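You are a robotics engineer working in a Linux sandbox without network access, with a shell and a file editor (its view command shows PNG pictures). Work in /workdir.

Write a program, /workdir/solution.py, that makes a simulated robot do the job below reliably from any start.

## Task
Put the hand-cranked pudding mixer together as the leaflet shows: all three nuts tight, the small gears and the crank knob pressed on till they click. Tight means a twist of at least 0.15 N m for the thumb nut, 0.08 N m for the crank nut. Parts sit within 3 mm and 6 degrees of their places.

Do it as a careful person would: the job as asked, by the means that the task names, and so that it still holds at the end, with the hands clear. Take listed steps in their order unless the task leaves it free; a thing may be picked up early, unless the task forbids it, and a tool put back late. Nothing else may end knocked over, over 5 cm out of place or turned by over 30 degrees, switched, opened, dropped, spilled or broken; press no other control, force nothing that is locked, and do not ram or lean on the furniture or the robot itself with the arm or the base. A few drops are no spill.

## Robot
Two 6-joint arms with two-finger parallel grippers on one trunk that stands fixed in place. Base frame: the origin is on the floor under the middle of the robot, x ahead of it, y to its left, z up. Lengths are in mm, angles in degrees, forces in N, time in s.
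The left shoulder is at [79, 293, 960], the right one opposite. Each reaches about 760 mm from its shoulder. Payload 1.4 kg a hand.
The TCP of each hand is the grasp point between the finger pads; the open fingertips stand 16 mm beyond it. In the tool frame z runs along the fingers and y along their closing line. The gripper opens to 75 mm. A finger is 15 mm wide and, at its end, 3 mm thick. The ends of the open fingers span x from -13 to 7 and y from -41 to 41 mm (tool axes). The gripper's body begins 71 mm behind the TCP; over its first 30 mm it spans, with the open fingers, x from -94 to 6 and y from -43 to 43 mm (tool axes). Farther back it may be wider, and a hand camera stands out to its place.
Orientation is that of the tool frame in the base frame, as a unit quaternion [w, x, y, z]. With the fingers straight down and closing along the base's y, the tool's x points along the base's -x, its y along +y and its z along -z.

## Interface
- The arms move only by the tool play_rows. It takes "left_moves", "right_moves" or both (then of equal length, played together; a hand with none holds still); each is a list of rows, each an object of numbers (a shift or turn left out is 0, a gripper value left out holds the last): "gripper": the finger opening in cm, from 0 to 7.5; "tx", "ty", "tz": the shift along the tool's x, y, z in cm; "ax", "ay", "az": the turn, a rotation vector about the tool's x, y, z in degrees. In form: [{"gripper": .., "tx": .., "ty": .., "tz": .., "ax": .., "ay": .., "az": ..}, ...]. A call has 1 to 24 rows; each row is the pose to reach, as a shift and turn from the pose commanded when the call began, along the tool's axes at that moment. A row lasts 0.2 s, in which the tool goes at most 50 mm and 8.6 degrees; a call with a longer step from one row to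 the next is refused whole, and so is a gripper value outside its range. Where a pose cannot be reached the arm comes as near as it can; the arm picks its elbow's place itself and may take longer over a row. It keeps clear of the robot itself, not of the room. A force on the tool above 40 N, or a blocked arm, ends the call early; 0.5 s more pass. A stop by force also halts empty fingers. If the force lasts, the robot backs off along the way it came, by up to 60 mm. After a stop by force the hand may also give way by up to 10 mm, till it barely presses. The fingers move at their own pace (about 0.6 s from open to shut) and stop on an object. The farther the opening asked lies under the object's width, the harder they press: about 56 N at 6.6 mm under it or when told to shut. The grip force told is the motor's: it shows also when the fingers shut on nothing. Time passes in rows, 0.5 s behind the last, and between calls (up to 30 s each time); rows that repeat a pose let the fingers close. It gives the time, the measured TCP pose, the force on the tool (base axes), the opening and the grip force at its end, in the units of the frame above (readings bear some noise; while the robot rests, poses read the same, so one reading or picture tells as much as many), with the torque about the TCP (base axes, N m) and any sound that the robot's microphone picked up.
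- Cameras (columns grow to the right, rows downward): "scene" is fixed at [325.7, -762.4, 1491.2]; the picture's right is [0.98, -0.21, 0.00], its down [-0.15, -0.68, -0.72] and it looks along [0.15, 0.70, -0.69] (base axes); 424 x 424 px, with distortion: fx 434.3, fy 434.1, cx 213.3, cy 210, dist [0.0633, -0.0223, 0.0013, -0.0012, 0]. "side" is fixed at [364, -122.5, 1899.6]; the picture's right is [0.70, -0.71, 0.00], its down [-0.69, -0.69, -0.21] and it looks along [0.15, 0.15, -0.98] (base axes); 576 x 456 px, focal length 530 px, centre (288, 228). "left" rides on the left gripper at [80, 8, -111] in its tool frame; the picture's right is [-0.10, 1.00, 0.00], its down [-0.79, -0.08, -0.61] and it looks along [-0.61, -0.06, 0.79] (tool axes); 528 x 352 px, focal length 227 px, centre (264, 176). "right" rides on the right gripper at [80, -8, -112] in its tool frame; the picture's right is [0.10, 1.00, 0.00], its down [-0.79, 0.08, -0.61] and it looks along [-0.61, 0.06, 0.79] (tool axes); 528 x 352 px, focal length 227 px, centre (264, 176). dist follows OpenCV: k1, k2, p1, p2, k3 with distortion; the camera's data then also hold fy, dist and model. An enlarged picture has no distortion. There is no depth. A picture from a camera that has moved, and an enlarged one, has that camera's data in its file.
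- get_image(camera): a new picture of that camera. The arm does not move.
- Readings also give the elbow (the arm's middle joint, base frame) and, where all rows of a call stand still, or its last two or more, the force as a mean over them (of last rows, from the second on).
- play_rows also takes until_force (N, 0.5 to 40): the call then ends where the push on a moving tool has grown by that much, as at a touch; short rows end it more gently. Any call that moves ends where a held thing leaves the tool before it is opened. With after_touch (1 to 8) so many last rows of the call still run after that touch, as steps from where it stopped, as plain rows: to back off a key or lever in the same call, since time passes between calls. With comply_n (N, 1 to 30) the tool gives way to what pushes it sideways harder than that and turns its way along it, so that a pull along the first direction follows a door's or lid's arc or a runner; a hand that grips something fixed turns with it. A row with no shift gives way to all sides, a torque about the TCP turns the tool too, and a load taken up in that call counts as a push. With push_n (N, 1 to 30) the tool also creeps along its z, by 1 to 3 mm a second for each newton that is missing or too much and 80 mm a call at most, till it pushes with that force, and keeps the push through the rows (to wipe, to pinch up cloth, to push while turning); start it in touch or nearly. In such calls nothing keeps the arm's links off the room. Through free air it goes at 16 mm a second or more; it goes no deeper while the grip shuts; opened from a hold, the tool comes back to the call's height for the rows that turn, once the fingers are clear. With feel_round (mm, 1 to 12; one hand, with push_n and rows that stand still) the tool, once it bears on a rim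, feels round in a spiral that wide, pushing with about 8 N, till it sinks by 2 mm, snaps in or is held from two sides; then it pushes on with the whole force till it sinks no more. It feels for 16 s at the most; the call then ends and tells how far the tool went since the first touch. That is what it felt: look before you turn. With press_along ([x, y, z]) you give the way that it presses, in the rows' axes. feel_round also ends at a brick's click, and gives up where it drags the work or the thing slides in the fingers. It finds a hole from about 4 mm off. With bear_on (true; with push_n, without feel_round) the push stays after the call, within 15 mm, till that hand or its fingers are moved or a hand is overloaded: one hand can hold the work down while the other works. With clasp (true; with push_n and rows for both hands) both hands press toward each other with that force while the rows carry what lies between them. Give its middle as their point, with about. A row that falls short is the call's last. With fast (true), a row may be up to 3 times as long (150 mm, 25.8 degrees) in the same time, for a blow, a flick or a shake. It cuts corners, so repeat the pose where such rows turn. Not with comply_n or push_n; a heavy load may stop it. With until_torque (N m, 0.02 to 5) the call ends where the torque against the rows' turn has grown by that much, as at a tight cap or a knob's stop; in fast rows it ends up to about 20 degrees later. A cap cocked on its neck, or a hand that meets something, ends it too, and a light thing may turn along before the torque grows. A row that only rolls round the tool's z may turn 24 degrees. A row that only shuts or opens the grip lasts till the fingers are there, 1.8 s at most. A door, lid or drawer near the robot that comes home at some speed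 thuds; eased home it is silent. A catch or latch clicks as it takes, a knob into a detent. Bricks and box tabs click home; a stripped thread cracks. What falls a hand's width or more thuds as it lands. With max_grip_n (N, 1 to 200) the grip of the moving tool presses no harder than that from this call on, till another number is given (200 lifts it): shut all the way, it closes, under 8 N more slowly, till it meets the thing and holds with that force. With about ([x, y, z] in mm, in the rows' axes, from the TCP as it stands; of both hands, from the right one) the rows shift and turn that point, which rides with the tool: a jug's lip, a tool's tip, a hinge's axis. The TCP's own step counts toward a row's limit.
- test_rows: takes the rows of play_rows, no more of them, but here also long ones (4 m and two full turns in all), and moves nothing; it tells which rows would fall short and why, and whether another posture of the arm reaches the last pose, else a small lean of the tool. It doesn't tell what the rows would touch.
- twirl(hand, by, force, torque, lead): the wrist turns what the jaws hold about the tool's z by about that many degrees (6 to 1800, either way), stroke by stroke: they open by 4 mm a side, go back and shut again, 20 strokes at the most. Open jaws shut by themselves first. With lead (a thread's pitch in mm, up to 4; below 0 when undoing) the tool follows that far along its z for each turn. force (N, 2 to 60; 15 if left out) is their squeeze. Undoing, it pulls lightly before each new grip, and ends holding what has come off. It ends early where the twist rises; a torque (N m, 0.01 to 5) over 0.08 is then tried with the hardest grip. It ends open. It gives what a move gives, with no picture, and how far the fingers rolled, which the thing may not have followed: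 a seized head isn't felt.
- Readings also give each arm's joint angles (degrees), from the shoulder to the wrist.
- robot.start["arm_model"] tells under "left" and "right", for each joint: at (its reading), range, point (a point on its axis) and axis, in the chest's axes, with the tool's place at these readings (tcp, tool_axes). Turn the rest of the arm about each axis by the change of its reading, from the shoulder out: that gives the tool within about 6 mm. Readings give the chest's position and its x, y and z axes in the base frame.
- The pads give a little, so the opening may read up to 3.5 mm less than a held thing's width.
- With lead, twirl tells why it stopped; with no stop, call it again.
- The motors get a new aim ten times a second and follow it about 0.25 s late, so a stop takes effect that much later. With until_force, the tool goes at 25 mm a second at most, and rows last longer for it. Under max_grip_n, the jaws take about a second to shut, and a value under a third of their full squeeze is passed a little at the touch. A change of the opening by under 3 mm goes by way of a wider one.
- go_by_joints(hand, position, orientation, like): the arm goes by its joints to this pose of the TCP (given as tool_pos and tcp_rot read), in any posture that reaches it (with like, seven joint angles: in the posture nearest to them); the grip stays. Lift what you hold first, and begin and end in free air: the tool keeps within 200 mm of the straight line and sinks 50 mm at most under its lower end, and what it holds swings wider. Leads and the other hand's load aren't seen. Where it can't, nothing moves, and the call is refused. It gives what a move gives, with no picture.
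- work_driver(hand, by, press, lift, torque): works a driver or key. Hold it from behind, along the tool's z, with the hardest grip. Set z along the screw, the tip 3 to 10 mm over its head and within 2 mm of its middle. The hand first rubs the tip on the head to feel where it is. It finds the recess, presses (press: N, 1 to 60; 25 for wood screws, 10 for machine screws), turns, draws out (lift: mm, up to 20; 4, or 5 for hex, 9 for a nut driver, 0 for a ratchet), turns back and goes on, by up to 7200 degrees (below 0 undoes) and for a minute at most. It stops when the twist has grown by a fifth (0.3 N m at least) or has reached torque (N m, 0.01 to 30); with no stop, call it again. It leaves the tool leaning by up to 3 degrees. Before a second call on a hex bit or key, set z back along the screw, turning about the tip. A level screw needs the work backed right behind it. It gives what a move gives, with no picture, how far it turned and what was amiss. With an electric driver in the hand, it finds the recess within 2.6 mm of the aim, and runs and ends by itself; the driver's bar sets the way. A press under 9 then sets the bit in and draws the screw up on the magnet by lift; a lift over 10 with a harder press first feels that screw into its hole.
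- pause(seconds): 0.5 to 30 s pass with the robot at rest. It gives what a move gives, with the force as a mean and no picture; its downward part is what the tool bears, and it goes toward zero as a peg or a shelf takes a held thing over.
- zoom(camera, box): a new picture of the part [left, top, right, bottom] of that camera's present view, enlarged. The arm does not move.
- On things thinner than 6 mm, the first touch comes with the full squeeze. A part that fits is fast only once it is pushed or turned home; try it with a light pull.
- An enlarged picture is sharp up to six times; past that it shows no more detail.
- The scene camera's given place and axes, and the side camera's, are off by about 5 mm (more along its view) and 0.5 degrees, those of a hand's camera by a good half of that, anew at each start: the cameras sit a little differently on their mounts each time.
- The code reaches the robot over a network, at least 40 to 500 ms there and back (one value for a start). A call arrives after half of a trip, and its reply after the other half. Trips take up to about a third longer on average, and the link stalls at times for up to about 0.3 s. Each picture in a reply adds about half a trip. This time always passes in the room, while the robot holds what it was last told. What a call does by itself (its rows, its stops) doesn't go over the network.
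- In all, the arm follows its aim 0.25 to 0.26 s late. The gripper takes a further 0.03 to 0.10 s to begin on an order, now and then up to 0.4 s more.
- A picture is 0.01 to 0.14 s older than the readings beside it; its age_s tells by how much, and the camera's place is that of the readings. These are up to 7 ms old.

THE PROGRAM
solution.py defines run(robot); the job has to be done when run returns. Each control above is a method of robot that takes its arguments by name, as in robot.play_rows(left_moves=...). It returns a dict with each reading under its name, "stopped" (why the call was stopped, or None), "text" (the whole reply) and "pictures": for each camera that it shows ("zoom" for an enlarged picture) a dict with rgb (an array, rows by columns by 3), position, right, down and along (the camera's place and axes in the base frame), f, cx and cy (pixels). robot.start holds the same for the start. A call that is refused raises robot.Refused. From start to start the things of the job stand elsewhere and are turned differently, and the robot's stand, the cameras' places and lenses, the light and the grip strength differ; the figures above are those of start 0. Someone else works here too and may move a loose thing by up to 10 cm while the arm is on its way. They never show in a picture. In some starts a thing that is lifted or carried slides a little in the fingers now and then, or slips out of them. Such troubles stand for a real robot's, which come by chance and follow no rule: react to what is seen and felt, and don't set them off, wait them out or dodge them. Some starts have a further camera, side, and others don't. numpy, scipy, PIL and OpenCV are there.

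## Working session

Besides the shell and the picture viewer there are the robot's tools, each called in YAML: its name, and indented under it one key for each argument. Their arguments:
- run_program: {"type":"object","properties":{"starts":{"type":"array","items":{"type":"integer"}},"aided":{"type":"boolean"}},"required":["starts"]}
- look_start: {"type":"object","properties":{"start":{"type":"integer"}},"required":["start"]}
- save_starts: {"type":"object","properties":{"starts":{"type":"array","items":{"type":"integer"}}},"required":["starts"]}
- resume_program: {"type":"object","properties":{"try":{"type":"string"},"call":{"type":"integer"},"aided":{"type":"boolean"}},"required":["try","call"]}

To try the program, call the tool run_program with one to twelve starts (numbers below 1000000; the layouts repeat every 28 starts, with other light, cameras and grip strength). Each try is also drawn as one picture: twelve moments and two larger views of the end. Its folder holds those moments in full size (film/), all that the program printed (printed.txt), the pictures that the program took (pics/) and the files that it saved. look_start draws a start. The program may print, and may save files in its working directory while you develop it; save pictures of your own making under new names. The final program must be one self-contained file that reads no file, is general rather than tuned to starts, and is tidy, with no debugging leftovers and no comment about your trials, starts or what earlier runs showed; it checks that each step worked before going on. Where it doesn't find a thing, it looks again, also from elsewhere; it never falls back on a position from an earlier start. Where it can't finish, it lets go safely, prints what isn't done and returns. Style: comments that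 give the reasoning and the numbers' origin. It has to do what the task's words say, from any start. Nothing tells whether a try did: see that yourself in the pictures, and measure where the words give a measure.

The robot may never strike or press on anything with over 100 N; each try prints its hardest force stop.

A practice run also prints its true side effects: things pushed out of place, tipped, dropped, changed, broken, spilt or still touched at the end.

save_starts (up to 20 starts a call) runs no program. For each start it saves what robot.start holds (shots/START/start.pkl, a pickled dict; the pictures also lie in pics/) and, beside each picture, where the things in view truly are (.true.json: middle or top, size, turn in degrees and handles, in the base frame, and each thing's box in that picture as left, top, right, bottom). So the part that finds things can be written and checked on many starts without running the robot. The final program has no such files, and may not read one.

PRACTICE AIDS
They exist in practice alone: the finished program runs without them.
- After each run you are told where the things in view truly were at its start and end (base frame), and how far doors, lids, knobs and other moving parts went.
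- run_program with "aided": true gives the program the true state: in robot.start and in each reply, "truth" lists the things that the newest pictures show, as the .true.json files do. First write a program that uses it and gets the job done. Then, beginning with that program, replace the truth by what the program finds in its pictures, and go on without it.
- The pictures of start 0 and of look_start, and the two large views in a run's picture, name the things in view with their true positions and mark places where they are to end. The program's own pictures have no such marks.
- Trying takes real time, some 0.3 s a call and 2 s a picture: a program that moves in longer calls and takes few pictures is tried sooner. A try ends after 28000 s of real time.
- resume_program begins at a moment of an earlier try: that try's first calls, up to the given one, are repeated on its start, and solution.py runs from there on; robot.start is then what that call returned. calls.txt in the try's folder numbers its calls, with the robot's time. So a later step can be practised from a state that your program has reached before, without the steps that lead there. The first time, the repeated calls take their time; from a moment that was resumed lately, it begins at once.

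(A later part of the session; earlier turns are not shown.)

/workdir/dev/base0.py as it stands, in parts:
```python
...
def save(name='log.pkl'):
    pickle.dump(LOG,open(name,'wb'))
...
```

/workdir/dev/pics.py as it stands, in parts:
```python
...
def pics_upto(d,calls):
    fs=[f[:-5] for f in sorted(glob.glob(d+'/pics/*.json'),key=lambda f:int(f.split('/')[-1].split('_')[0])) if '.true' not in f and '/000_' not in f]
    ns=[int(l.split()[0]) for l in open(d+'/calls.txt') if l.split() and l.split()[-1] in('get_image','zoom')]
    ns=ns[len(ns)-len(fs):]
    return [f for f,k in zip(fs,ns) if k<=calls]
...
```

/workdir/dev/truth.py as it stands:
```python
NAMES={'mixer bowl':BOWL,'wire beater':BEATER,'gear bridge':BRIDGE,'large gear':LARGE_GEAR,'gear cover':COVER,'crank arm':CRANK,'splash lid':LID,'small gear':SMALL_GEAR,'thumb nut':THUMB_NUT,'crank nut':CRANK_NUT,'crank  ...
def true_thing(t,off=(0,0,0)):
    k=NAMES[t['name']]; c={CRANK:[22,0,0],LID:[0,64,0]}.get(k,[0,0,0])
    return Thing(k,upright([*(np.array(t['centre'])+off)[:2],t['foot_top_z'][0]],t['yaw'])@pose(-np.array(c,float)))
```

```bash
cd /workdir; cat src/80_hands.py
```

```text
# ======================================================================================
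# Taking, carrying and putting down
# ======================================================================================

class Handler(Lookout):

    def __init__(self, robot):
        super().__init__(robot)
        self.reserved = []      # outlines on the table within which nothing may be put down
        self.workplace = None   # where the bowl is to stand
        self.hemmed_in = []     # parts that no hand can take until the bowl has made way
        self.staying = []       # parts for which there is no other place
        self.tried = []         # (kind, pose of the tool) of all takings so far
        self.failed = []        # (arm, tilt) of the grips in which the part that is due did not go on

    # ---- one part ----

    def pick(self, thing, arm, grip):
        """Take a standing part. The hand keeps its planned heading where the part is round."""
        yaw = yaw_of(thing.T)

        def tool():
            spin = yaw - yaw_of(thing.T) if thing.kind.spins is ANY else 0
            return settled(thing.T) @ upright([0, 0, 0], spin) @ inv(grip.hold)

        def hover():
            T = hover_over(arm, tool(), grip.rise)
            if T is None:
                raise Trouble(f"the {thing.kind.name} is just out of reach in this grip")
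            return T

        self.tried.append((thing.kind, tool()))
        self.go(arm, hover(), grip.gape)
        arm.approach(hover())
        if not self.look_at(arm, thing, 10):
            self.lose(thing)
            raise Trouble(f"the {thing.kind.name} is not where it was")
        arm.approach(hover())
        arm.move(tool(), pace=8)
        debug("down", gap(arm.T, tool()))
        self.look_at(arm, thing, 3)
        for _ in range(2):
            miss = gap(arm.T, tool())
            if norm(miss[:2]) > 1.8 or abs(miss[2]) > 1.5:
                arm.play([nudged(arm.aim, -0.7 * miss)])
                debug("down", gap(arm.T, tool()))
        arm.play([arm.aim] * 2, 0)
        debug("shut", gap(arm.T, tool()), arm.opening, arm.reply[arm.name + "_grip_force"])
        if not grip.holds(arm.opening) or gap(arm.T, tool())[2] > 6:
            self.lose(thing)
            raise Trouble(f"the fingers did not get hold of the {thing.kind.name}")
        hold = inv(arm.T) @ thing.T
        # The fingers have drawn the handle to the middle between them.
        arm.held, arm.hold = thing, shifted(hold, [0, -apply(hold, thing.kind.handles[grip.handle][0])[1], 0])
        arm.grip = grip
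        self.lift(arm)
        self.check_hold(arm)
        self.sight_held(arm, arm.close_up(apply(arm.T @ arm.hold, thing.shape.corners), 12))

    def lift(self, arm):
        """Draw the held part straight up, off the table or off the pin that it is on."""
        T = arm.T @ arm.hold
        points = apply(T, arm.held.kind.points)
        # On the bowl, a lid's edge may be under the cover, and would lift the whole mixer.
        aside = 3 * T[:3, 1] * (arm.held.kind is LID and T[2, 3] > TABLE + 70)
        if aside.any():
            arm.play([shifted(arm.aim, aside)] * 2)
        self.withdraw(arm, max(15, 6 - self.relief([arm.held]).room(points[points[:, 2] < points[:, 2].min() + 4], 0)), aside)

    def check_hold(self, arm):
        if not arm.grip.holds(arm.opening):
            raise Trouble(f"the {arm.held.kind.name} has slipped in the fingers")

    def let_go(self, arm):
        thing, grip = arm.held, arm.grip
        thing.T, arm.held = arm.T @ arm.hold, None
        arm.play([arm.aim] * 2, grip.gape)
        arm.settle()
        self.withdraw(arm, grip.rise)

    def withdraw(self, arm, rise, aside=0.0):
        """Straight up, or as far as the arm's reach allows."""
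        for height in np.arange(rise, 0, -4):
            hover = hover_over(arm, shifted(arm.T, aside), height)
            if hover is not None:
                arm.move(hover, pace=8)
                return

    def set_down(self, arm, T):
        tool = T @ inv(arm.hold)
        self.go(arm, shifted(tool, 12 * UP))
        arm.approach(shifted(tool, 8 * UP), 2)
        arm.move(shifted(tool, -2 * UP), pace=2.5)
        debug("put", gap(arm.T, tool), arm.force)
        self.let_go(arm)

    def put_down(self, arm, T):
        thing = arm.held
        self.set_down(arm, T)
        thing.T = upright([*thing.T[:2, 3], T[2, 3]], yaw_of(thing.T))
        if not self.look_at(arm, thing, 10):
            self.lose(thing)
            raise Trouble(f"the {thing.kind.name} did not stay where it was put down")

    def put_away(self, arm):
        """Put the held part on a free spot that the hand reaches as it now holds it."""
        thing, relief = arm.held, self.relief([arm.held])
        grip = copy.copy(arm.grip)
        grip.hold = arm.hold
        for rank, (_, spot) in enumerate(self.spots(thing, thing.T[:3, 3], relief)):
            move = bringing([Move(0, arm, grip)], self.free_poses(thing, spot, relief), 25, relief)
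            if move and move.cost < 4 + rank / 10:
                return self.put_down(arm, move.goal)
        raise Trouble(f"there is no place to put the {thing.kind.name}")

    def takes(self, thing, makeshift=False):
        """The ways to take a part, best first. A way that has been tried counts as worse."""
        takes = takings(self.arms, thing.kind, thing.T, self.relief([thing]), makeshift)
        for take in takes:
            take.cost += 1.5 * self.failed.count((take.arm, take.grip.tilt))
        for kind, tool in self.tried:
            if kind is thing.kind and norm((tool - thing.T)[:3, 3]) < 150:
                for take in takes:
                    apart = gap(thing.T @ inv(take.grip.hold), tool)
                    take.cost += 2.0 * (norm(apart[:3]) < 20 and norm(apart[3:]) < 25)
        return sorted(takes, key=lambda take: take.cost)

    def ways_to_take(self, thing):
        """The best ways to take a part; whatever is in the way of all of them is set aside first."""
        for _ in range(3):
            takes = self.takes(thing)
            if not takes or takes[0].cost > 6.5:
                takes = sorted(takes + self.takes(thing, makeshift=True), key=lambda take: take.cost)
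            if takes:
                return takes
            others = sorted((other for other in self.loose() if other is not thing),
                            key=lambda other: norm(other.T[:3, 3] - thing.T[:3, 3]))[:5]
            for blocker in others + [None]:
                relief = self.relief([thing] + ([blocker] if blocker else others))
                takes = takings(self.arms, thing.kind, thing.T, relief, True)
                if takes:
                    break
            else:
                break
            hand = apply(thing.T @ inv(takes[0].grip.hold), hand_points(75, 1))
            self.reserved.append(cv2.convexHull(hand[:, :2].astype(np.float32)))
            try:
                self.set_aside(blocker or others[0])
            finally:
                self.reserved.pop()
        if takings(self.arms, thing.kind, thing.T, self.relief([self.bowl, *self.mounted, *self.loose()]), True):
            self.hemmed_in, self.workplace = [thing], None
        raise Trouble(f"no hand can take the {thing.kind.name}")

    def spots(self, thing, wanted, relief):
        """Free places for a part, best first: handy for the arm that works at `wanted`."""
        arm, found = reach_of(self.arms, wanted)[0], []
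        middle = thing.kind.middle
        for x in range(280, 640, 20):
            for y in range(-800, 801, 20):
                spot = np.array([x, y, 0.0])
                floor = float(relief.under(spot))
                if floor < TABLE + 5 and self.on_table(spot) > 25 and norm(apply(thing.T, middle)[:2] - spot[:2]) > 30:
                    far = norm((spot - arm.linkage.base)[:2])
                    cost = max(far - 420, 300 - far, 0) / 30 + norm((spot - wanted)[:2]) / 400
                    found.append((cost + 0.8 * sum(relief.under(spot, beside) > floor + 9 for beside in (44, 60)), spot + floor * UP))
        return sorted(found, key=lambda pair: pair[0])

    def is_free(self, thing, T, relief):
        """Whether a part at pose T would lie flat and clear of all else."""
        rim = apply(T, thing.kind.rim)
        if np.ptp(relief.under(apply(T, thing.kind.points), 14)) > 0.5 or min(map(self.on_table, rim[::4])) < 5:
            return False
        return not any(cv2.pointPolygonTest(outline, (float(x), float(y)), True) > -12
                       for outline in self.reserved for x, y, _ in rim[::2])

    def free_poses(self, thing, spot, relief):
        poses = (upright(spot, yaw_of(thing.T) + spin) @ pose(-thing.kind.middle) for spin in ANY)
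        return [T for T in poses if self.is_free(thing, T, relief)]

    def set_aside(self, thing, wanted=None, onward=None):
        """Put a part on a free spot that is handy for going to `wanted`. If the way it is turned
        matters, `onward` tells how awkward a pose is for what comes next."""
        takes, relief = self.ways_to_take(thing), self.relief([thing])
        best, tried = None, 0
        for cost, spot in self.spots(thing, self.workplace[:3, 3] if wanted is None else wanted, relief):
            if best and (best.cost < cost + takes[0].cost + 0.5 or tried > 12):
                break
            poses = self.free_poses(thing, spot, relief)
            tried += bool(poses)
            for more, goals in [(onward(T), [T]) for T in poses] if onward else [(0, poses)]:
                if goals and (not best or takes[0].cost + cost + more < best.cost):
                    move = bringing(takes[:60], goals, 25, relief)
                    if move and (not best or move.cost + cost + more < best.cost):
                        best = Move(move.cost + cost + more, move.arm, move.grip, move.goal)
        if not best:
            self.staying.append(thing)
            raise Trouble(f"there is no place to put the {thing.kind.name}")
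        debug("ASIDE", thing.kind.name, thing.T[:3, 3].round(), best.arm.name, best.grip.tilt, best.grip.handle, round(best.cost, 1), best.goal[:3, 3].round(), round(yaw_of(best.goal)))
        self.put_down(best.arm, self.take_for(thing, best))

    def stand_up(self, thing):
        """Tip a fallen part over toward upright and put it on a free spot; where no hand can do that
        from where it lies, only move it."""
        kind, relief, best = thing.kind, self.relief([thing]), None

        def ease_of_tipping(T):
            return min([take.cost + tippings(take.grip)[0][0] for take in takings(self.arms, kind, T, relief)
                        if tippings(take.grip)], default=30)

        # Of the takes that differ only in their heading, the best will do.
        takes = {(take.arm, take.grip.tilt, kind.lean < 180 and take.grip.hold[1, 1] > 0): take
                 for take in self.ways_to_take(thing)[::-1]}
        options = sorted(((take.cost + cost, take, T) for take in takes.values() for cost, T in tippings(take.grip)),
                         key=lambda option: option[0])
        # It might roll a little, so it keeps away from the table's edge.
        spots = [(cost / 2, spot) for cost, spot in self.spots(thing, thing.T[:3, 3], relief)
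                 if self.on_table(spot) > 50 and relief.under(spot, 32) < spot[2] + 0.5]
        for far, spot in spots[::len(spots) // 60 + 1]:
            for cost, take, tipped in options:
                if not best or far + cost < best.cost - 1:
                    goals = (upright(spot, yaw) @ tipped for yaw in ANY)
                    goals = [T for T in goals if take.arm.joints_for(T @ inv(take.grip.hold)) is not None and self.is_free(thing, T, relief)]
                    move = bringing([Move(far + cost, take.arm, take.grip)], goals, 25, relief)
                    if move and (not best or move.cost < best.cost):
                        best = move
        if not best or best.cost > 16 and not thing.moved:
            thing.moved = True
            return self.set_aside(thing, thing.T[:3, 3], ease_of_tipping)
        debug("STAND", kind.name, kind.lean, thing.T[:3, 3].round(), best.arm.name, best.grip.tilt, round(lean_of(best.goal @ kind.stance)), round(best.cost, 1), best.goal[:3, 3].round())
        self.pick(thing, best.arm, best.grip)
        # A part on its head is round, and the hand keeps its planned heading however the part is turned.
        self.set_down(best.arm, best.goal @ upright([0, 0, 0], yaw_of(inv(best.grip.hold) @ best.arm.hold)))
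        self.lose(thing)
        self.must_search = not self.examine(kind.part, apply(thing.T, kind.middle) * [1, 1, 0] + TABLE * UP)
        if self.must_search:
            raise Trouble(f"the {kind.name} did not stay where it was put down")

    def take_for(self, thing, move):
        """Take the part, and return its goal: a round one's is turned so that the hand's heading is as planned."""
        self.pick(thing, move.arm, move.grip)
        goal = move.goal
        if thing.kind.spins is ANY:
            goal = levelled(goal, yaw_of(goal @ inv(move.grip.hold) @ move.arm.hold))
        return goal

    def align(self, arm, seat, above, looks=2, away=np.zeros(3)):
        """Bring the held part to `above` mm over its seat (a pose in the bowl's frame), by sight."""
        def tool():
            return shifted(self.bowl.T @ seat, above * UP) @ inv(arm.hold)

        for k in range(looks):
            arm.approach(tool(), 2, away)
            self.sight_both(arm)
            debug("align", gap(arm.T @ arm.hold, shifted(self.bowl.T @ seat, above * UP)), arm.lag)
        arm.approach(tool(), 1, away)

    def sight_both(self, arm):
        """See the held part and the mixer from the same place, so that the arm's errors cancel."""
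        wide = arm.picture()
        close = arm.close_up(apply(arm.T @ arm.hold, arm.held.shape.corners), 12)
        wide.T = close.T
        self.check_hold(arm)
        if not self.sight_held(arm, close):
            raise Trouble(f"the {arm.held.kind.name} can't be made out in the fingers")
        wide.cover = close.cover = arm.cover()
        if not self.sight_mixer([wide, close]):
            raise Trouble("the bowl is not where it was")

    # ---- the bowl ----

    def choose_workplace(self):
        """Where the bowl should stand, so that an upright hand can turn all three nuts."""
        start, others, options = levelled(self.bowl.T), [t for t in self.things if t not in [self.bowl] + self.mounted], []
        for dx in range(-260, 91, 10):
            for dy in range(-120, 121, 15):
                for turn in range(-90, 91, 15):
                    T = nudged(start, np.array([dx, dy, 0, 0, 0, turn]))
                    far = [reach_of(self.arms, apply(T, [x, 0, 0]))[1] for x in (-STUD, 0, STUD)]
                    lids = max(reach_of(self.arms, apply(T, [0, y, 0]))[1] for y in (-60, 60))
                    other = max(norm((T[:3, 3] - arm.linkage.base)[:2]) for arm in self.arms)
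                    cost = sum(max(r - 430, 330 - r, 0) for r in far) / 14 + max(other - 500, 0) / 40 + max(lids - 480, 0) / 30
                    makes_way = all(norm((thing.T - T)[:2, 3]) > norm((thing.T - start)[:2, 3]) + 40 for thing in self.hemmed_in)
                    cost += 10 * (not makes_way) + math.hypot(dx, dy) / 200 + abs(turn) / 50
                    # Its foot has a radius of 76 mm, and it creeps by some 25 mm while the nuts are turned.
                    if T[0, 3] > self.table[0, 0] + 105 and T[0, 3] < self.middle[0] + 10:
                        options.append((cost, T))
        best = None
        for cost, T in sorted(options, key=lambda pair: pair[0]):
            if best and best[0] <= cost:
                break
            swept = swept_by(slide_poses(start, T), others)
            if all(thing.kind.handles and thing not in self.hemmed_in + self.staying for thing in swept):
                cost += sum({BRIDGE: 5.0, LID: 3.0, BEATER: 2.0}.get(thing.kind, 0.8) for thing in swept)
                if (not best or cost < best[0]) and self.rim_grip(T, swept):
                    best = cost, T, swept
        if not best:
            raise Trouble("there is no place within reach for the bowl")
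        debug("WORKPLACE", round(best[0], 1), start[:3, 3].round(), best[1][:3, 3].round(), round(yaw_of(best[1])), [t.kind.name for t in best[2]])
        return best[1]

    def rim_grip(self, T, but=()):
        """The best (arm, pose of the tool on the bowl) for sliding the bowl to T."""
        relief, on_bowl = self.relief([self.bowl, *self.mounted, *but]), Relief(self.mounted)
        poses, found = slide_poses(levelled(self.bowl.T), T), []
        for arm in self.arms:
            for grip in rim_grips():
                if (arm.joints_for(shifted(poses[0] @ grip, 45 * UP)) is not None
                        and strain(arm, poses[0] @ grip, 30, on_bowl) is not None):
                    costs = [strain(arm, P @ grip, 30, relief) for P in poses[:-1:4] + poses[-1:]]
                    if None not in costs:
                        # Pulled by the point that leads, the bowl follows without twisting the grip.
                        leads = unit(poses[0][:3, :3] @ (grip[:3, 3] * [1, 1, 0])) @ unit(T[:3, 3] - poses[0][:3, 3])
                        found.append((max(costs) - leads, arm, grip))
        return min(found, key=lambda option: option[0])[1:] if found else None

    def at_workplace(self):
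        miss = gap(self.bowl.T, self.workplace)
        return norm(miss[:2]) < 25 and abs(miss[5]) < 12

    def bring_bowl(self):
        self.workplace = self.choose_workplace()
        if self.at_workplace() and not self.hemmed_in:
            return
        poses = slide_poses(levelled(self.bowl.T), self.workplace)
        track = np.concatenate([ring(112, at=T[:2, 3]) for T in poses] + [footprint(poses[-1])])
        self.reserved.append(cv2.convexHull(track.astype(np.float32)))
        try:
            for thing in sorted(swept_by(poses, self.loose()), key=lambda thing: thing.T[0, 3]):
                self.set_aside(thing)
        finally:
            self.reserved.pop()
        found = self.rim_grip(self.workplace)
        if not found:
            raise Trouble("no hand can take the bowl's rim")
        arm, grip = found

        def tool(back=0):
            return levelled(self.bowl.T) @ grip @ pose([0, 0, -back])

        self.go(arm, tool(35), 30)
        arm.approach(tool(35))
        if not self.sight_mixer([arm.picture()]):
            raise Trouble("the bowl is not where it was")
        arm.approach(tool(30))
        arm.move(tool(), pace=8)
        arm.play([arm.aim] * 2, 0)
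        debug("rim", arm.opening, gap(arm.T, tool()))
        held = inv(arm.T) @ self.bowl.T
        self.workplace[2, 3] = self.bowl.T[2, 3]
        path = slide_poses(levelled(self.bowl.T), self.workplace)
        aims = [arm.aim]
        for T in path:
            aims += between(aims[-1], arm.aim_for(shifted(T @ grip, 1.0 * UP)), 8)
        arm.play(aims[1:] + aims[-1:])
        debug("slid", arm.opening, arm.force, gap(arm.T @ held, self.workplace))
        self.shift_mixer(levelled(arm.T @ held))
        arm.play([arm.aim] * 2, 30)
        arm.move(arm.T @ pose([0, 0, -35]), pace=8)
        self.hemmed_in = []
        self.find_mixer()
        debug("BOWL", gap(self.bowl.T, self.workplace))
```

```bash
cd /workdir; cat src/60_room.py src/65_plan.py src/25_hand.py
```

```text
# ======================================================================================
# Keeping clear: a height map of the table, and ways and viewpoints over it
# ======================================================================================

MARGIN = 14     # a moving hand keeps this far from things: it sags and cuts corners by up to 10 mm


class Relief:
    """Heights of the things on the table, over a `level` that holds wherever nothing is known."""

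    CELL, CORNER, CELLS = 2.0, np.array([0, -1000]), np.array([500, 1000])

    def __init__(self, things=(), level=TABLE, decks=()):
        self.heights = {0: np.full(self.CELLS, level, np.float32)}
        solids = [apply(thing.T, corners) for thing in things for corners in thing.shape.hulls] + list(decks)
        for corners in sorted(solids, key=lambda corners: corners[:, 2].max()):
            outline = cv2.convexHull(self.cells(corners)[:, ::-1].astype(np.int32))
            cv2.fillConvexPoly(self.heights[0], outline, max(level, float(corners[:, 2].max())))

    def cells(self, points):
        return np.clip(np.round((points[..., :2] - self.CORNER) / self.CELL), 0, self.CELLS - 1).astype(int)

    def under(self, points, beside=0):
        """The greatest height within `beside` mm of each point."""
        if beside not in self.heights:
            width = 2 * round(beside / self.CELL) + 1
            disc = cv2.getStructuringElement(cv2.MORPH_ELLIPSE, (width, width))
            self.heights[beside] = cv2.dilate(self.heights[0], disc)
        cells = self.cells(points)
        return self.heights[beside][cells[..., 0], cells[..., 1]]

    def room(self, points, beside):
        """The least height of the points over what lies within `beside` mm of them."""
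        return float((points[..., 2] - self.under(points, beside)).min())


def in_own_way(arm, points):
    """Whether a hand there comes too near the robot's stand, its trunk or the arm's own foot.

    The numbers bound the poses that test_rows turns down."""
    x, y, z = points.T
    foot = np.hypot(x - arm.linkage.base[0], y - arm.linkage.base[1]) < 95
    return bool((((z < 875) & (x < 205)) | foot | ((y * arm.side < 150) & (x < 130))).any())


def body_of(arm, opening=None):
    """Points on the hand and what it holds, in the tool's frame."""
    points = hand_points(round(arm.opening if opening is None else opening), arm.side)
    return np.r_[points, apply(arm.hold, arm.held.kind.points)] if arm.held else points


def swing(a, b):
    """Joint readings from a to b, all joints moving evenly."""
    return list(np.linspace(a, b, math.ceil(np.abs(b - a).max() / 1.2) + 2))


def climb(arm, T, body, relief):
    """Joint readings along a way up from pose T, and the heights there. Straight up is always
    clear; where the arm's reach ends, the hand draws in or leans as far as there is room."""
    inward = unit((arm.linkage.base - T[:3, 3]) * [1, 1, 0])
    steps = [np.r_[rise * UP + way * shift * inward, way * lean * np.cross(UP, inward)]
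             for rise, shift, lean in ((5, 2, 0), (5, 0, 1), (3, 4, 0), (3, 0, 2), (1, 5, 0), (1, 0, 2)) for way in (1, -1)]
    path, heights = [arm.joints_for(T, spare=-90)], [T[2, 3]]
    while heights[-1] < TABLE + 400 and len(path) < 120:
        options = []
        for cost, step in enumerate([np.r_[6 * UP, 0, 0, 0]] + steps):
            if options and min(options)[0] <= cost:
                break
            q, points = arm.joints_for(nudged(T, step), spare=0.0), apply(nudged(T, step), body)
            if q is not None and (not cost or relief.room(points, 6) > 4 and not in_own_way(arm, points)):
                options.append((cost + 3 * max(6 - arm.linkage.spare(q), 0), cost, q, step))
        if not options:
            break
        _, _, q, step = min(options)
        T = nudged(T, step)
        path.append(q)
        heights.append(T[2, 3])
    return path, heights


def way_to(arm, T, relief, least, opening=None):
    """Three legs of joint readings that lead to pose T: up, across and down. The hand crosses as low
    as the margin allows, but above the height `least`."""
    arm.reading_for(T)
    body = body_of(arm, max(arm.opening, opening or 0))
    ends = [climb(arm, end, body, relief) for end in (arm.T, T)]

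    def is_clear(path):
        # On a short way the arm has no time to stray.
        margin = MARGIN if np.abs(path[0] - path[-1]).max() > 3 else 4
        for k, q in enumerate(path[::3] + path[-1:]):
            points = apply(arm.model(q), body)
            if relief.room(points, margin) < margin or points[:, 2].min() < least or k and in_own_way(arm, points):
                return False
        return True

    # Where the even swing is not clear, a stop halfway helps: with the elbow opened, or anywhere.
    detours = [np.zeros(6), np.array([0, 12, -25, 8, 0, 0]), *np.random.default_rng(0).normal(0, 16, (60, 6))]
    low, high = sorted([arm.T[2, 3], T[2, 3]])
    for detour in detours:
        for height in [0, *np.arange(low + 25, high, 30)] + [high + more for more in (0, 20, 45, 80, 120, 180, 250)]:
            up, down = (path[:np.searchsorted(heights, height) + 1] for path, heights in ends)
            halfway = (up[-1] + down[-1]) / 2 + detour
            across = swing(up[-1], halfway) + swing(halfway, down[-1])
            if arm.linkage.spare(halfway) > 0 and is_clear([up[-1], down[-1]]) and is_clear(across):
                return up, across, down[::-1]
    raise Trouble(f"the {arm.name} arm has no clear way to {T[:3, 3].round()}")


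def viewpoints(arm, point, distances, relief, furthest):
    """Clear poses, as (pose, joints, turn, tilt), whose camera sees the point past the fingertips.

    No part of the hand goes beyond x = `furthest`, behind which the leaflet stands."""
    out = point - arm.linkage.base
    body, found = body_of(arm), []
    for distance in distances:
        # The fingers hide the lower half of the picture; this ray is the middle of the upper half.
        seen = arm.mount[:3, 3] + distance * np.array([-0.34, 0, 0.94])
        for turn in (0, -25, 25, -50, 50, -75, 75, -100, 100):
            for tilt in (0, -15, 15, 30, 45):
                R = facing(math.degrees(math.atan2(out[1], out[0])) + turn, tilt)
                T = pose(point - R @ seen, R)
                q = arm.joints_for(T, spare=6.0)
                # Nearer than 220 mm to the trunk, or far across it, the other arm would be in the way.
                if q is not None and T[0, 3] > 220 and -75 < q[0] * arm.side < 80:
                    points = apply(T, body)
                    if relief.room(points, MARGIN) > MARGIN and points[:, 0].max() < furthest and not in_own_way(arm, points):
                        found.append((T, q, turn, tilt))
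    return found


# ======================================================================================
# Planning: which hand takes a part how, so that it can also put it where it belongs
# ======================================================================================

class Grip:
    """A way to hold a part. hold: its pose in the tool's frame; gape: the opening next to it."""

    def __init__(self, kind, handle, turn, tilt, spare=14.0):
        point, self.width, _ = kind.handles[handle]
        self.kind, self.handle, self.tilt, self.gape = kind, handle, tilt, min(self.width + spare, 75.0)
        self.cost = abs(tilt) / 12 + 2.5 * (handle > 0) + 2 * (spare < 14)
        # A fingertip is a wedge whose end spans x = -4 to 6 at z = 15 to 16. The handle's upright
        # line leaves by that end, and one of these corners is the lowest point.
        R = facing(turn, tilt)
        tip = np.array([1 + 2.5 * math.sin(math.radians(tilt)), 0, 15])
        drop = -((np.array([[5.8, 0, 16], [-3, 0, 16]]) - tip) @ R[2]).min()
        self.hold = inv(pose(point + drop * UP - R @ tip, R))
        # How high over its grip the hand waits: clear of a low part, and round a tall one's tip.
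        self.rise = min(kind.height - point[2] + 14, 30.0)

    def holds(self, opening):
        """Whether the fingers have shut on the handle; their pads give by up to 3.5 mm."""
        return self.width - 4.5 < opening < self.width + 2


@functools.lru_cache(None)
def grips_of(kind, makeshift):
    """The grips in which the hand is clear of the part itself and of the table. The more it is
    tilted, the farther it reaches, and the lower its camera hangs."""
    tilts = (0, 10, 20, 30, 38, 45, 50, 53, 56, 60, 65, 70)
    tilts += (-10, -20, -30, -35, -40, -45) if kind.lean else (-12, -24) if makeshift else ()
    if makeshift:
        grips = [Grip(kind, handle, turn + more, tilt, 7.0) for handle, (_, _, turns) in enumerate(kind.handles)
                 for turn in turns for more in ((0, 7.5) if turns is ANY else (0,)) for tilt in tilts]
    else:
        grips = [Grip(kind, 0, turn, tilt) for turn in kind.handles[0][2] for tilt in tilts]
    thing = Thing(kind, upright([500, 0, TABLE]))
    relief = Relief([thing])
    return [grip for grip in grips
            if relief.room(apply(thing.T @ inv(grip.hold), hand_points(round(grip.width + 16), 1)), 0) > 1]


def hover_over(arm, T, rise):
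    """Where the hand waits and looks before it goes to pose T round a part: `rise` mm higher,
    and drawn back along the fingers if it must be."""
    for back in (0.0, 0.5, 1.0):
        way = (1 - back) * UP - back * T[:3, 2]
        hover = shifted(T, rise * way / way[2])
        if arm.joints_for(shifted(hover, 6 * UP)) is not None:
            return hover
    return None


def strain(arm, T, opening, relief):
    """How awkward a pose of the hand is: 0 if not at all, None if it is out of the question."""
    q = arm.joints_for(T, spare=2.5)
    if q is None or not -80 < q[0] * arm.side < 85:
        return None
    hand = hand_points(round(opening), arm.side)
    points, tips = apply(T, hand), hand[:, 2] > -25
    if relief.room(points[tips], 0) < 1 or relief.room(points[~tips], 6) < 3 or in_own_way(arm, points):
        return None
    cramped = sum(relief.room(points[tips], beside) < 1 or relief.room(points[~tips], 2 * beside + 4) < 7
                  for beside in (2, 4, 8))
    return 1.2 * cramped + max(0, 12 - arm.linkage.spare(q)) / 4 + abs(q[5]) / 200


def is_trapped(arm, T, grip, relief):
    """Whether the hand at pose T can't rise straight up far enough to be clear of the things round it."""
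    points = apply(T, np.r_[hand_points(round(grip.width), arm.side), apply(grip.hold, grip.kind.rim)])
    return arm.joints_for(shifted(T, max(MARGIN - relief.room(points, 30), 0) * UP)) is None


def hidden_share(arm, T, grip, relief):
    """The share of the part that other things hide from the camera of a hand at pose T."""
    rim, handle = grip.kind.rim, np.array(grip.kind.handles[grip.handle][0])
    points = apply(T @ grip.hold, np.r_[rim, (rim + handle * [1, 1, 0]) / 2] + (handle[2] + 3) * UP)
    sights = points + (apply(T, arm.mount[:3, 3]) - points) * np.linspace(0.1, 0.9, 33)[:, None, None]
    return float((sights[..., 2] < relief.under(sights)).any(0).mean())


class Move:
    """An arm takes a part in a grip and brings it to the pose `goal`."""

    def __init__(self, cost, arm, grip, goal=None):
        self.cost, self.arm, self.grip, self.goal = cost, arm, grip, goal


def takings(arms, kind, T, relief, makeshift=False):
    """The ways to take a part that stands at T, best first; the relief is that of all else."""
    found = []
    for arm in arms:
        for grip in grips_of(kind, makeshift):
            tool = T @ inv(grip.hold)
            cost = strain(arm, tool, grip.gape, relief)
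            if cost is not None:
                hover = hover_over(arm, tool, grip.rise)
                waiting = None if hover is None else strain(arm, hover, grip.gape, relief)
                if waiting is not None:
                    cost = max(cost, waiting) + 5 * is_trapped(arm, tool, grip, relief) + 6 * hidden_share(arm, tool, grip, relief)
                    found.append(Move(cost + grip.cost, arm, grip))
    return sorted(found, key=lambda move: move.cost)


def bringing(takes, goals, rise, relief):
    """The best of those ways that also brings the part down on one of the goals from `rise` mm above."""
    best, tried = None, set()
    for take in takes:
        if best and best.cost <= take.cost:
            break
        if take.grip.kind.spins is ANY:       # then all headings of the hand come to the same
            if (take.arm, take.grip.tilt) in tried:
                continue
            tried.add((take.arm, take.grip.tilt))
        for goal in goals:
            tool = goal @ inv(take.grip.hold)
            cost = strain(take.arm, tool, take.grip.gape, relief)
            above = None if cost is None else take.arm.joints_for(shifted(tool, rise * UP))
            if above is not None:
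                # A part may come to lie 2 degrees askew in the fingers, which takes 8 mm more reach.
                cost += take.cost + max(0, 10 - take.arm.linkage.spare(above)) / 1.5
                cost += 8 * hidden_share(take.arm, tool, take.grip, relief)
                if not best or cost < best.cost:
                    best = Move(cost, take.arm, take.grip, goal)
    return best


@functools.lru_cache(None)
def tippings(grip):
    """The poses, on the floor at the origin, to which a hand in that grip can tip a fallen part and let
    it go, each with how awkward it is; best first."""
    kind, found = grip.kind, []
    for lean in kind.release:
        for way in (1, -1):
            T = pose(R=facing(0, grip.tilt + way * (kind.lean - lean))) @ grip.hold
            T = shifted(T, -apply(T, kind.shape.corners)[:, 2].min() * UP)
            hand = hand_points(round(grip.gape), 1)
            heights = apply(T @ inv(grip.hold), hand)[:, 2]
            if abs(lean_of(T @ kind.stance) - lean) < 2 and heights.min() > 1 and heights[hand[:, 2] < -25].min() > 7:
                found.append(((lean - kind.release[0]) / 12, T))
    return found


def spun(seats, spins):
    return [seat @ upright([0, 0, 0], spin) for seat in seats for spin in spins]


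def turn_left(goals, T):
    """How awkward the turn from pose T to the nearest of the goals is."""
    return min(abs(wrap(yaw_of(T) - yaw_of(goal))) for goal in goals) / 30


def reach_of(arms, point):
    """The arm that is nearest to a point, and its distance as seen from above."""
    return min(((norm((point - arm.linkage.base)[:2]), arm) for arm in arms), key=lambda pair: pair[0])[::-1]


def rim_grips():
    """Poses of the tool, in the bowl's frame, with a finger on either side of its wall.

    The wall leans out by 12 degrees, and its middle is at radius 90 where the fingertips come."""
    return [upright([0, 0, 0], round_by) @ pose([90, 0, 73], rot([0, 11.9, 0]) @ facing(flip, tilt)) @ pose([-1, 0, -15])
            for round_by in range(0, 360, 15) if 40 < round_by % 180 < 140 for flip in (90, -90) for tilt in (0, 15)]


def slide_poses(A, B):
    step = gap(B, A)
    count = math.ceil(max(norm(step[:3]) / 15, abs(step[5]) / 7, 1))
    return [nudged(A, step * k / count) for k in range(count + 1)]


def footprint(T):
    """Outline of the room that the mixer needs at pose T, for a hand to get at what stands next to it."""
    points = np.concatenate([ring(118)] + [ring(48, at=(way * STUD, 0)) for way in (-1, 1)])
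    return apply(T, at_height(points, 0))[:, :2]


def swept_by(poses, things):
    """Those of the things that the bowl would touch, or come to stand too near to, on its slide.
    Low things only meet its foot, and not if it moves away from them."""
    middles = np.array([T[:2, 3] for T in poses])
    ears = np.array([apply(T, [way * STUD, 0, 0])[:2] for T in poses for way in (-1, 1)])
    found = []
    for thing in things:
        points = apply(thing.T, thing.kind.rim)[:, None, :2]
        from_middle, from_ears = (lengths(points - these).min(0) for these in (middles, ears))
        near = from_middle[1:].min() < min(97 if thing.kind.handles else 88, from_middle[0])
        if thing.kind.handles:
            near |= from_middle[-1] < 112 or from_ears[-2:].min() < 42
            near |= thing.kind.height > 60 and (from_middle.min() < 108 or from_ears.min() < 38)
        if near:
            found.append(thing)
    return found


def finger_shape(opening, edges=True):
    """Both fingers and the gripper's body in the tool frame, as measured in the hand cameras."""
    shape = Shape()
    # (z, thickness) of a finger's outer edge on the camera's side; (z, x) of its far edge.
    outer = ((14.5, 2.97), (8, 4.11), (0, 5.49), (-8, 6.86), (-13, 7.93), (-30, 14.92), (-47, 21.91))
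    far = ((14, -3.7), (8, -10.8), (2, -17.7), (-4, -22.7), (-10, -27.7), (-18, -34.2), (-26, -40.5),
           (-34, -47.6))
    for side in (-1, 1):
        def at(x, out, z):
            return [x, side * (opening / 2 + out), z]

        if edges:
            front = [at(5.8 + 0.0106 * (16 - z), thick, z) for z, thick in outer]
            back = [at(x, 0.045 * (16 - z) - 0.39, z) for z, x in far]
            for chain in (front, back) if opening > 35 else (front,):
                for a, b in zip(chain, chain[1:]):
                    shape.line(a, b)
            shape.line(at(5.3, 0.6, 16), at(5.3, 1.8, 16), 6)
        else:
            cuts = [[at(x, out, z) for x, out in ((6.3, -0.3), (6.3, thick), (end, inner), (end, inner + 3))]
                    for z, thick, end, inner in ((16.3, 2.8, -3, -0.3), (0, 5.6, -20, 0), (-12, 7.7, -30, 0.5),
                                                 (-50, 23.5, -62, 2), (-70, 24, -90, 2))]
            for a, b in zip(cuts, cuts[1:]):
                shape.solid(np.array(a + b))
    if not edges:
        shape.prism(box(-94, 2, -45, 45), -180, -66, top=0, foot=0, side=0)
    return shape


def lattice(low, high, pitch):
    """Points on the faces of a box."""
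    axes = [np.linspace(a, b, max(2, math.ceil((b - a) / pitch) + 1)) for a, b in zip(low, high)]
    points = np.stack(np.meshgrid(*axes), -1).reshape(-1, 3)
    return points[((points == low) | (points == high)).any(1)]


@functools.lru_cache(None)
def hand_points(opening, side):
    """Points all over a hand (tool frame), to be kept clear of things."""
    parts = []
    for z in np.r_[16:-30:-3.5, -30:-75:-8]:
        far = np.interp(-z, [-16, -2, 18, 34, 55, 70], [-3, -18, -34, -48, -75, -92])
        thick = np.interp(-z, [-16, 13, 47, 70], [2.8, 8, 22, 24])
        for x in np.linspace(far, 6.3, math.ceil((6.3 - far) / (4 if z > -30 else 9)) + 1):
            parts += [[[x, way * (opening / 2 + out), z] for out in (0, thick / 2, thick) for way in (-1, 1)]]
    parts += [lattice([-94, -48, -101], [6, 48, -71], 10), lattice([-100, -32, -200], [-12, 32, -101], 14),
              lattice([-12, -5, -128], [80, 5, -117], 8) + [0, 4 * side, 0],      # the camera's stalk
              lattice([-12, -12, -24], [12, 12, 0], 6) @ rot([0, -37.6, 0]).T + [80, 8 * side, -112]]
    return np.concatenate(parts)
```

```bash
cd /workdir; cat dev/pics.py; python3 - <<'E'
from PIL import Image
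import glob
fs=['runs/042_start33/pics/%s_zoom.png'%n for n in (801,809,814,817)]
ims=[Image.open(f).convert('RGB') for f in fs]
print([i.size for i in ims])
W=sum(i.size[0] for i in ims[:2]); H=2*max(i.size[1] for i in ims)
o=Image.new('RGB',(2*max(i.size[0] for i in ims),H))
for k,i in enumerate(ims): o.paste(i,((k%2)*o.size[0]//2,(k//2)*H//2))
o.save('/tmp/a.png')
E
ls runs/042_start33/pics | grep png | tail -50 | tr '\n' ' '; ls runs/042_start33/film
```

```text
exec(open('/workdir/dev/orb.py').read())
KK={k.name:k for k in PARTS+(BOWL,TRAY,TUBE)}
def load(path):
    d=json.load(open(path+'.json')); d['rgb']=np.array(Image.open(path+'.png').convert('RGB')); return View(d)
exec(open('/workdir/dev/tap.py').read().split('def debug')[0]); exec(open('/workdir/dev/truth.py').read()); exec(open('/workdir/dev/state.py').read())
def world(path,start=0,cls=Fitter):
    st=pickle.load(open(path,'rb')); r=type('R',(),{})(); r.start=pickle.load(open(f'/workdir/shots/{start}/start.pkl','rb')); r.start.update(st['start']); r.seen=[]
    return load_state(cls(r),st)
def view_of(a,path,opening):
    v=load(path); a.read=v.told@inv(a.told_mount); a.opening=opening; v.T=a.T@a.mount; v.cover=a.cover(); return v
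def debug(*a): print(*a)
def pics_upto(d,calls):
    fs=[f[:-5] for f in sorted(glob.glob(d+'/pics/*.json'),key=lambda f:int(f.split('/')[-1].split('_')[0])) if '.true' not in f and '/000_' not in f]
    ns=[int(l.split()[0]) for l in open(d+'/calls.txt') if l.split() and l.split()[-1] in('get_image','zoom')]
    ns=ns[len(ns)-len(fs):]
    return [f for f,k in zip(fs,ns) if k<=calls]
def at_state(run,tag,n=2,back=0):
    d=f'/workdir/runs/{run}'; L=world(f'{d}/state_{tag}.pkl'); fs=pics_upto(d,pickle.load(open(f'{d}/state_{tag}.pkl','rb'))['calls'])
    a=L.busy; fs=fs[len(fs)-n-back:len(fs)-back]
    return L,a,[view_of(a,f,a.opening) for f in fs]
def overlay(L,a,v,up=1,gain=1,extra=()):
    items=[(L.mixer(),L.bowl.T)]+([(a.held.shape,v.T@inv(a.mount)@a.hold)] if a.held else [])+list(extra)
    v=copy.copy(v); v.cover=v.cover[:1]
    return draw(v,items,up,gain=gain)
[(528, 352), (528, 352), (528, 352), (528, 352)]
852_zoom.png 854_left.png 855_zoom.png 858_left.png 859_zoom.png 863_zoom.png 866_zoom.png 869_zoom.png 874_left.png 875_zoom.png 878_zoom.png 886_zoom.png 888_zoom.png 891_zoom.png 896_zoom.png 898_zoom.png 899_zoom.png 901_zoom.png 902_zoom.png 904_zoom.png 905_zoom.png 907_zoom.png 909_zoom.png 912_zoom.png 915_zoom.png 918_zoom.png 927_zoom.png 930_zoom.png 933_zoom.png 936_zoom.png 940_left.png 941_zoom.png 944_left.png 945_zoom.png 948_left.png 949_zoom.png 951_left.png 952_zoom.png 955_left.png 956_zoom.png 960_left.png 961_zoom.png 969_left.png 970_zoom.png 978_left.png 979_zoom.png 986_left.png 987_zoom.png 994_left.png 995_zoom.png 00_0s.png
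01_45s.png
02_121s.png
03_234s.png
04_361s.png
05_566s.png
06_869s.png
07_1069s.png
08_1317s.png
09_1623s.png
10_2264s.png
11_2459s.png
```

View /tmp/a.png

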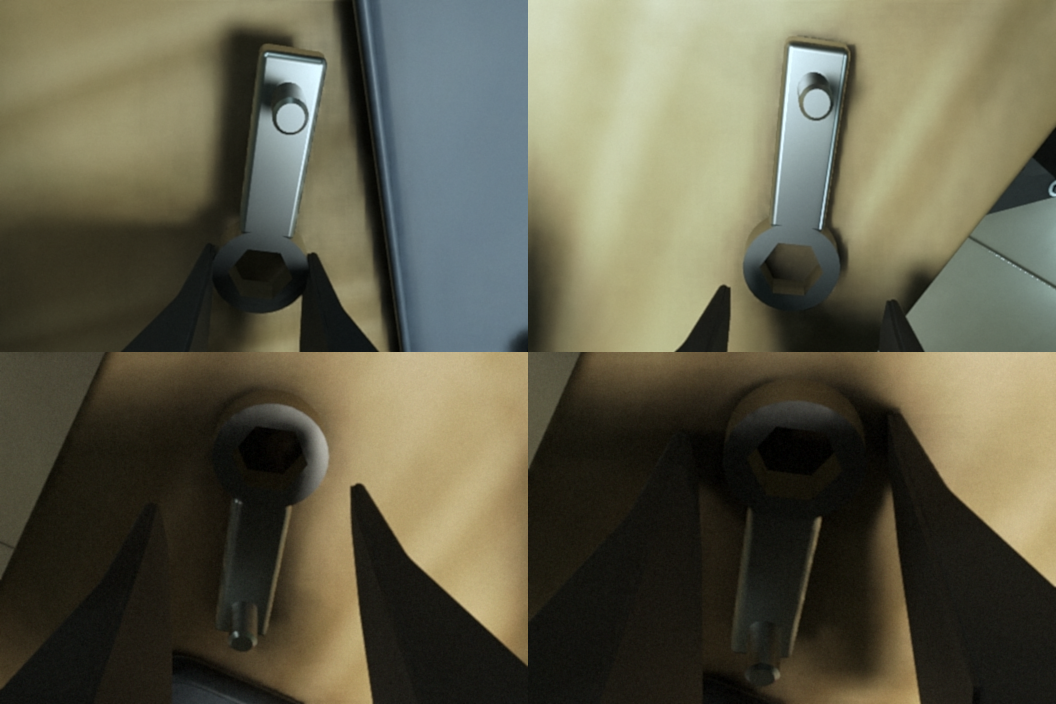

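```bash
cd /workdir; cat > /tmp/v.py <<'E'
exec(open('/workdir/dev/pics.py').read())
d='/workdir/runs/042_start33'
fs=pics_upto(d,822)[-6:]
print(fs)
ims=[Image.open(f+'.png').convert('RGB') for f in fs]
o=Image.new('RGB',(528*3,352*2))
for k,i in enumerate(ims): o.paste(i,((k%3)*528,(k//3)*352))
o.save('/tmp/a.png')
E
OMP_NUM_THREADS=1 python3 /tmp/v.py
```

```text
['/workdir/runs/042_start33/pics/863_zoom', '/workdir/runs/042_start33/pics/866_zoom', '/workdir/runs/042_start33/pics/869_zoom', '/workdir/runs/042_start33/pics/874_left', '/workdir/runs/042_start33/pics/875_zoom', '/workdir/runs/042_start33/pics/878_zoom']
```

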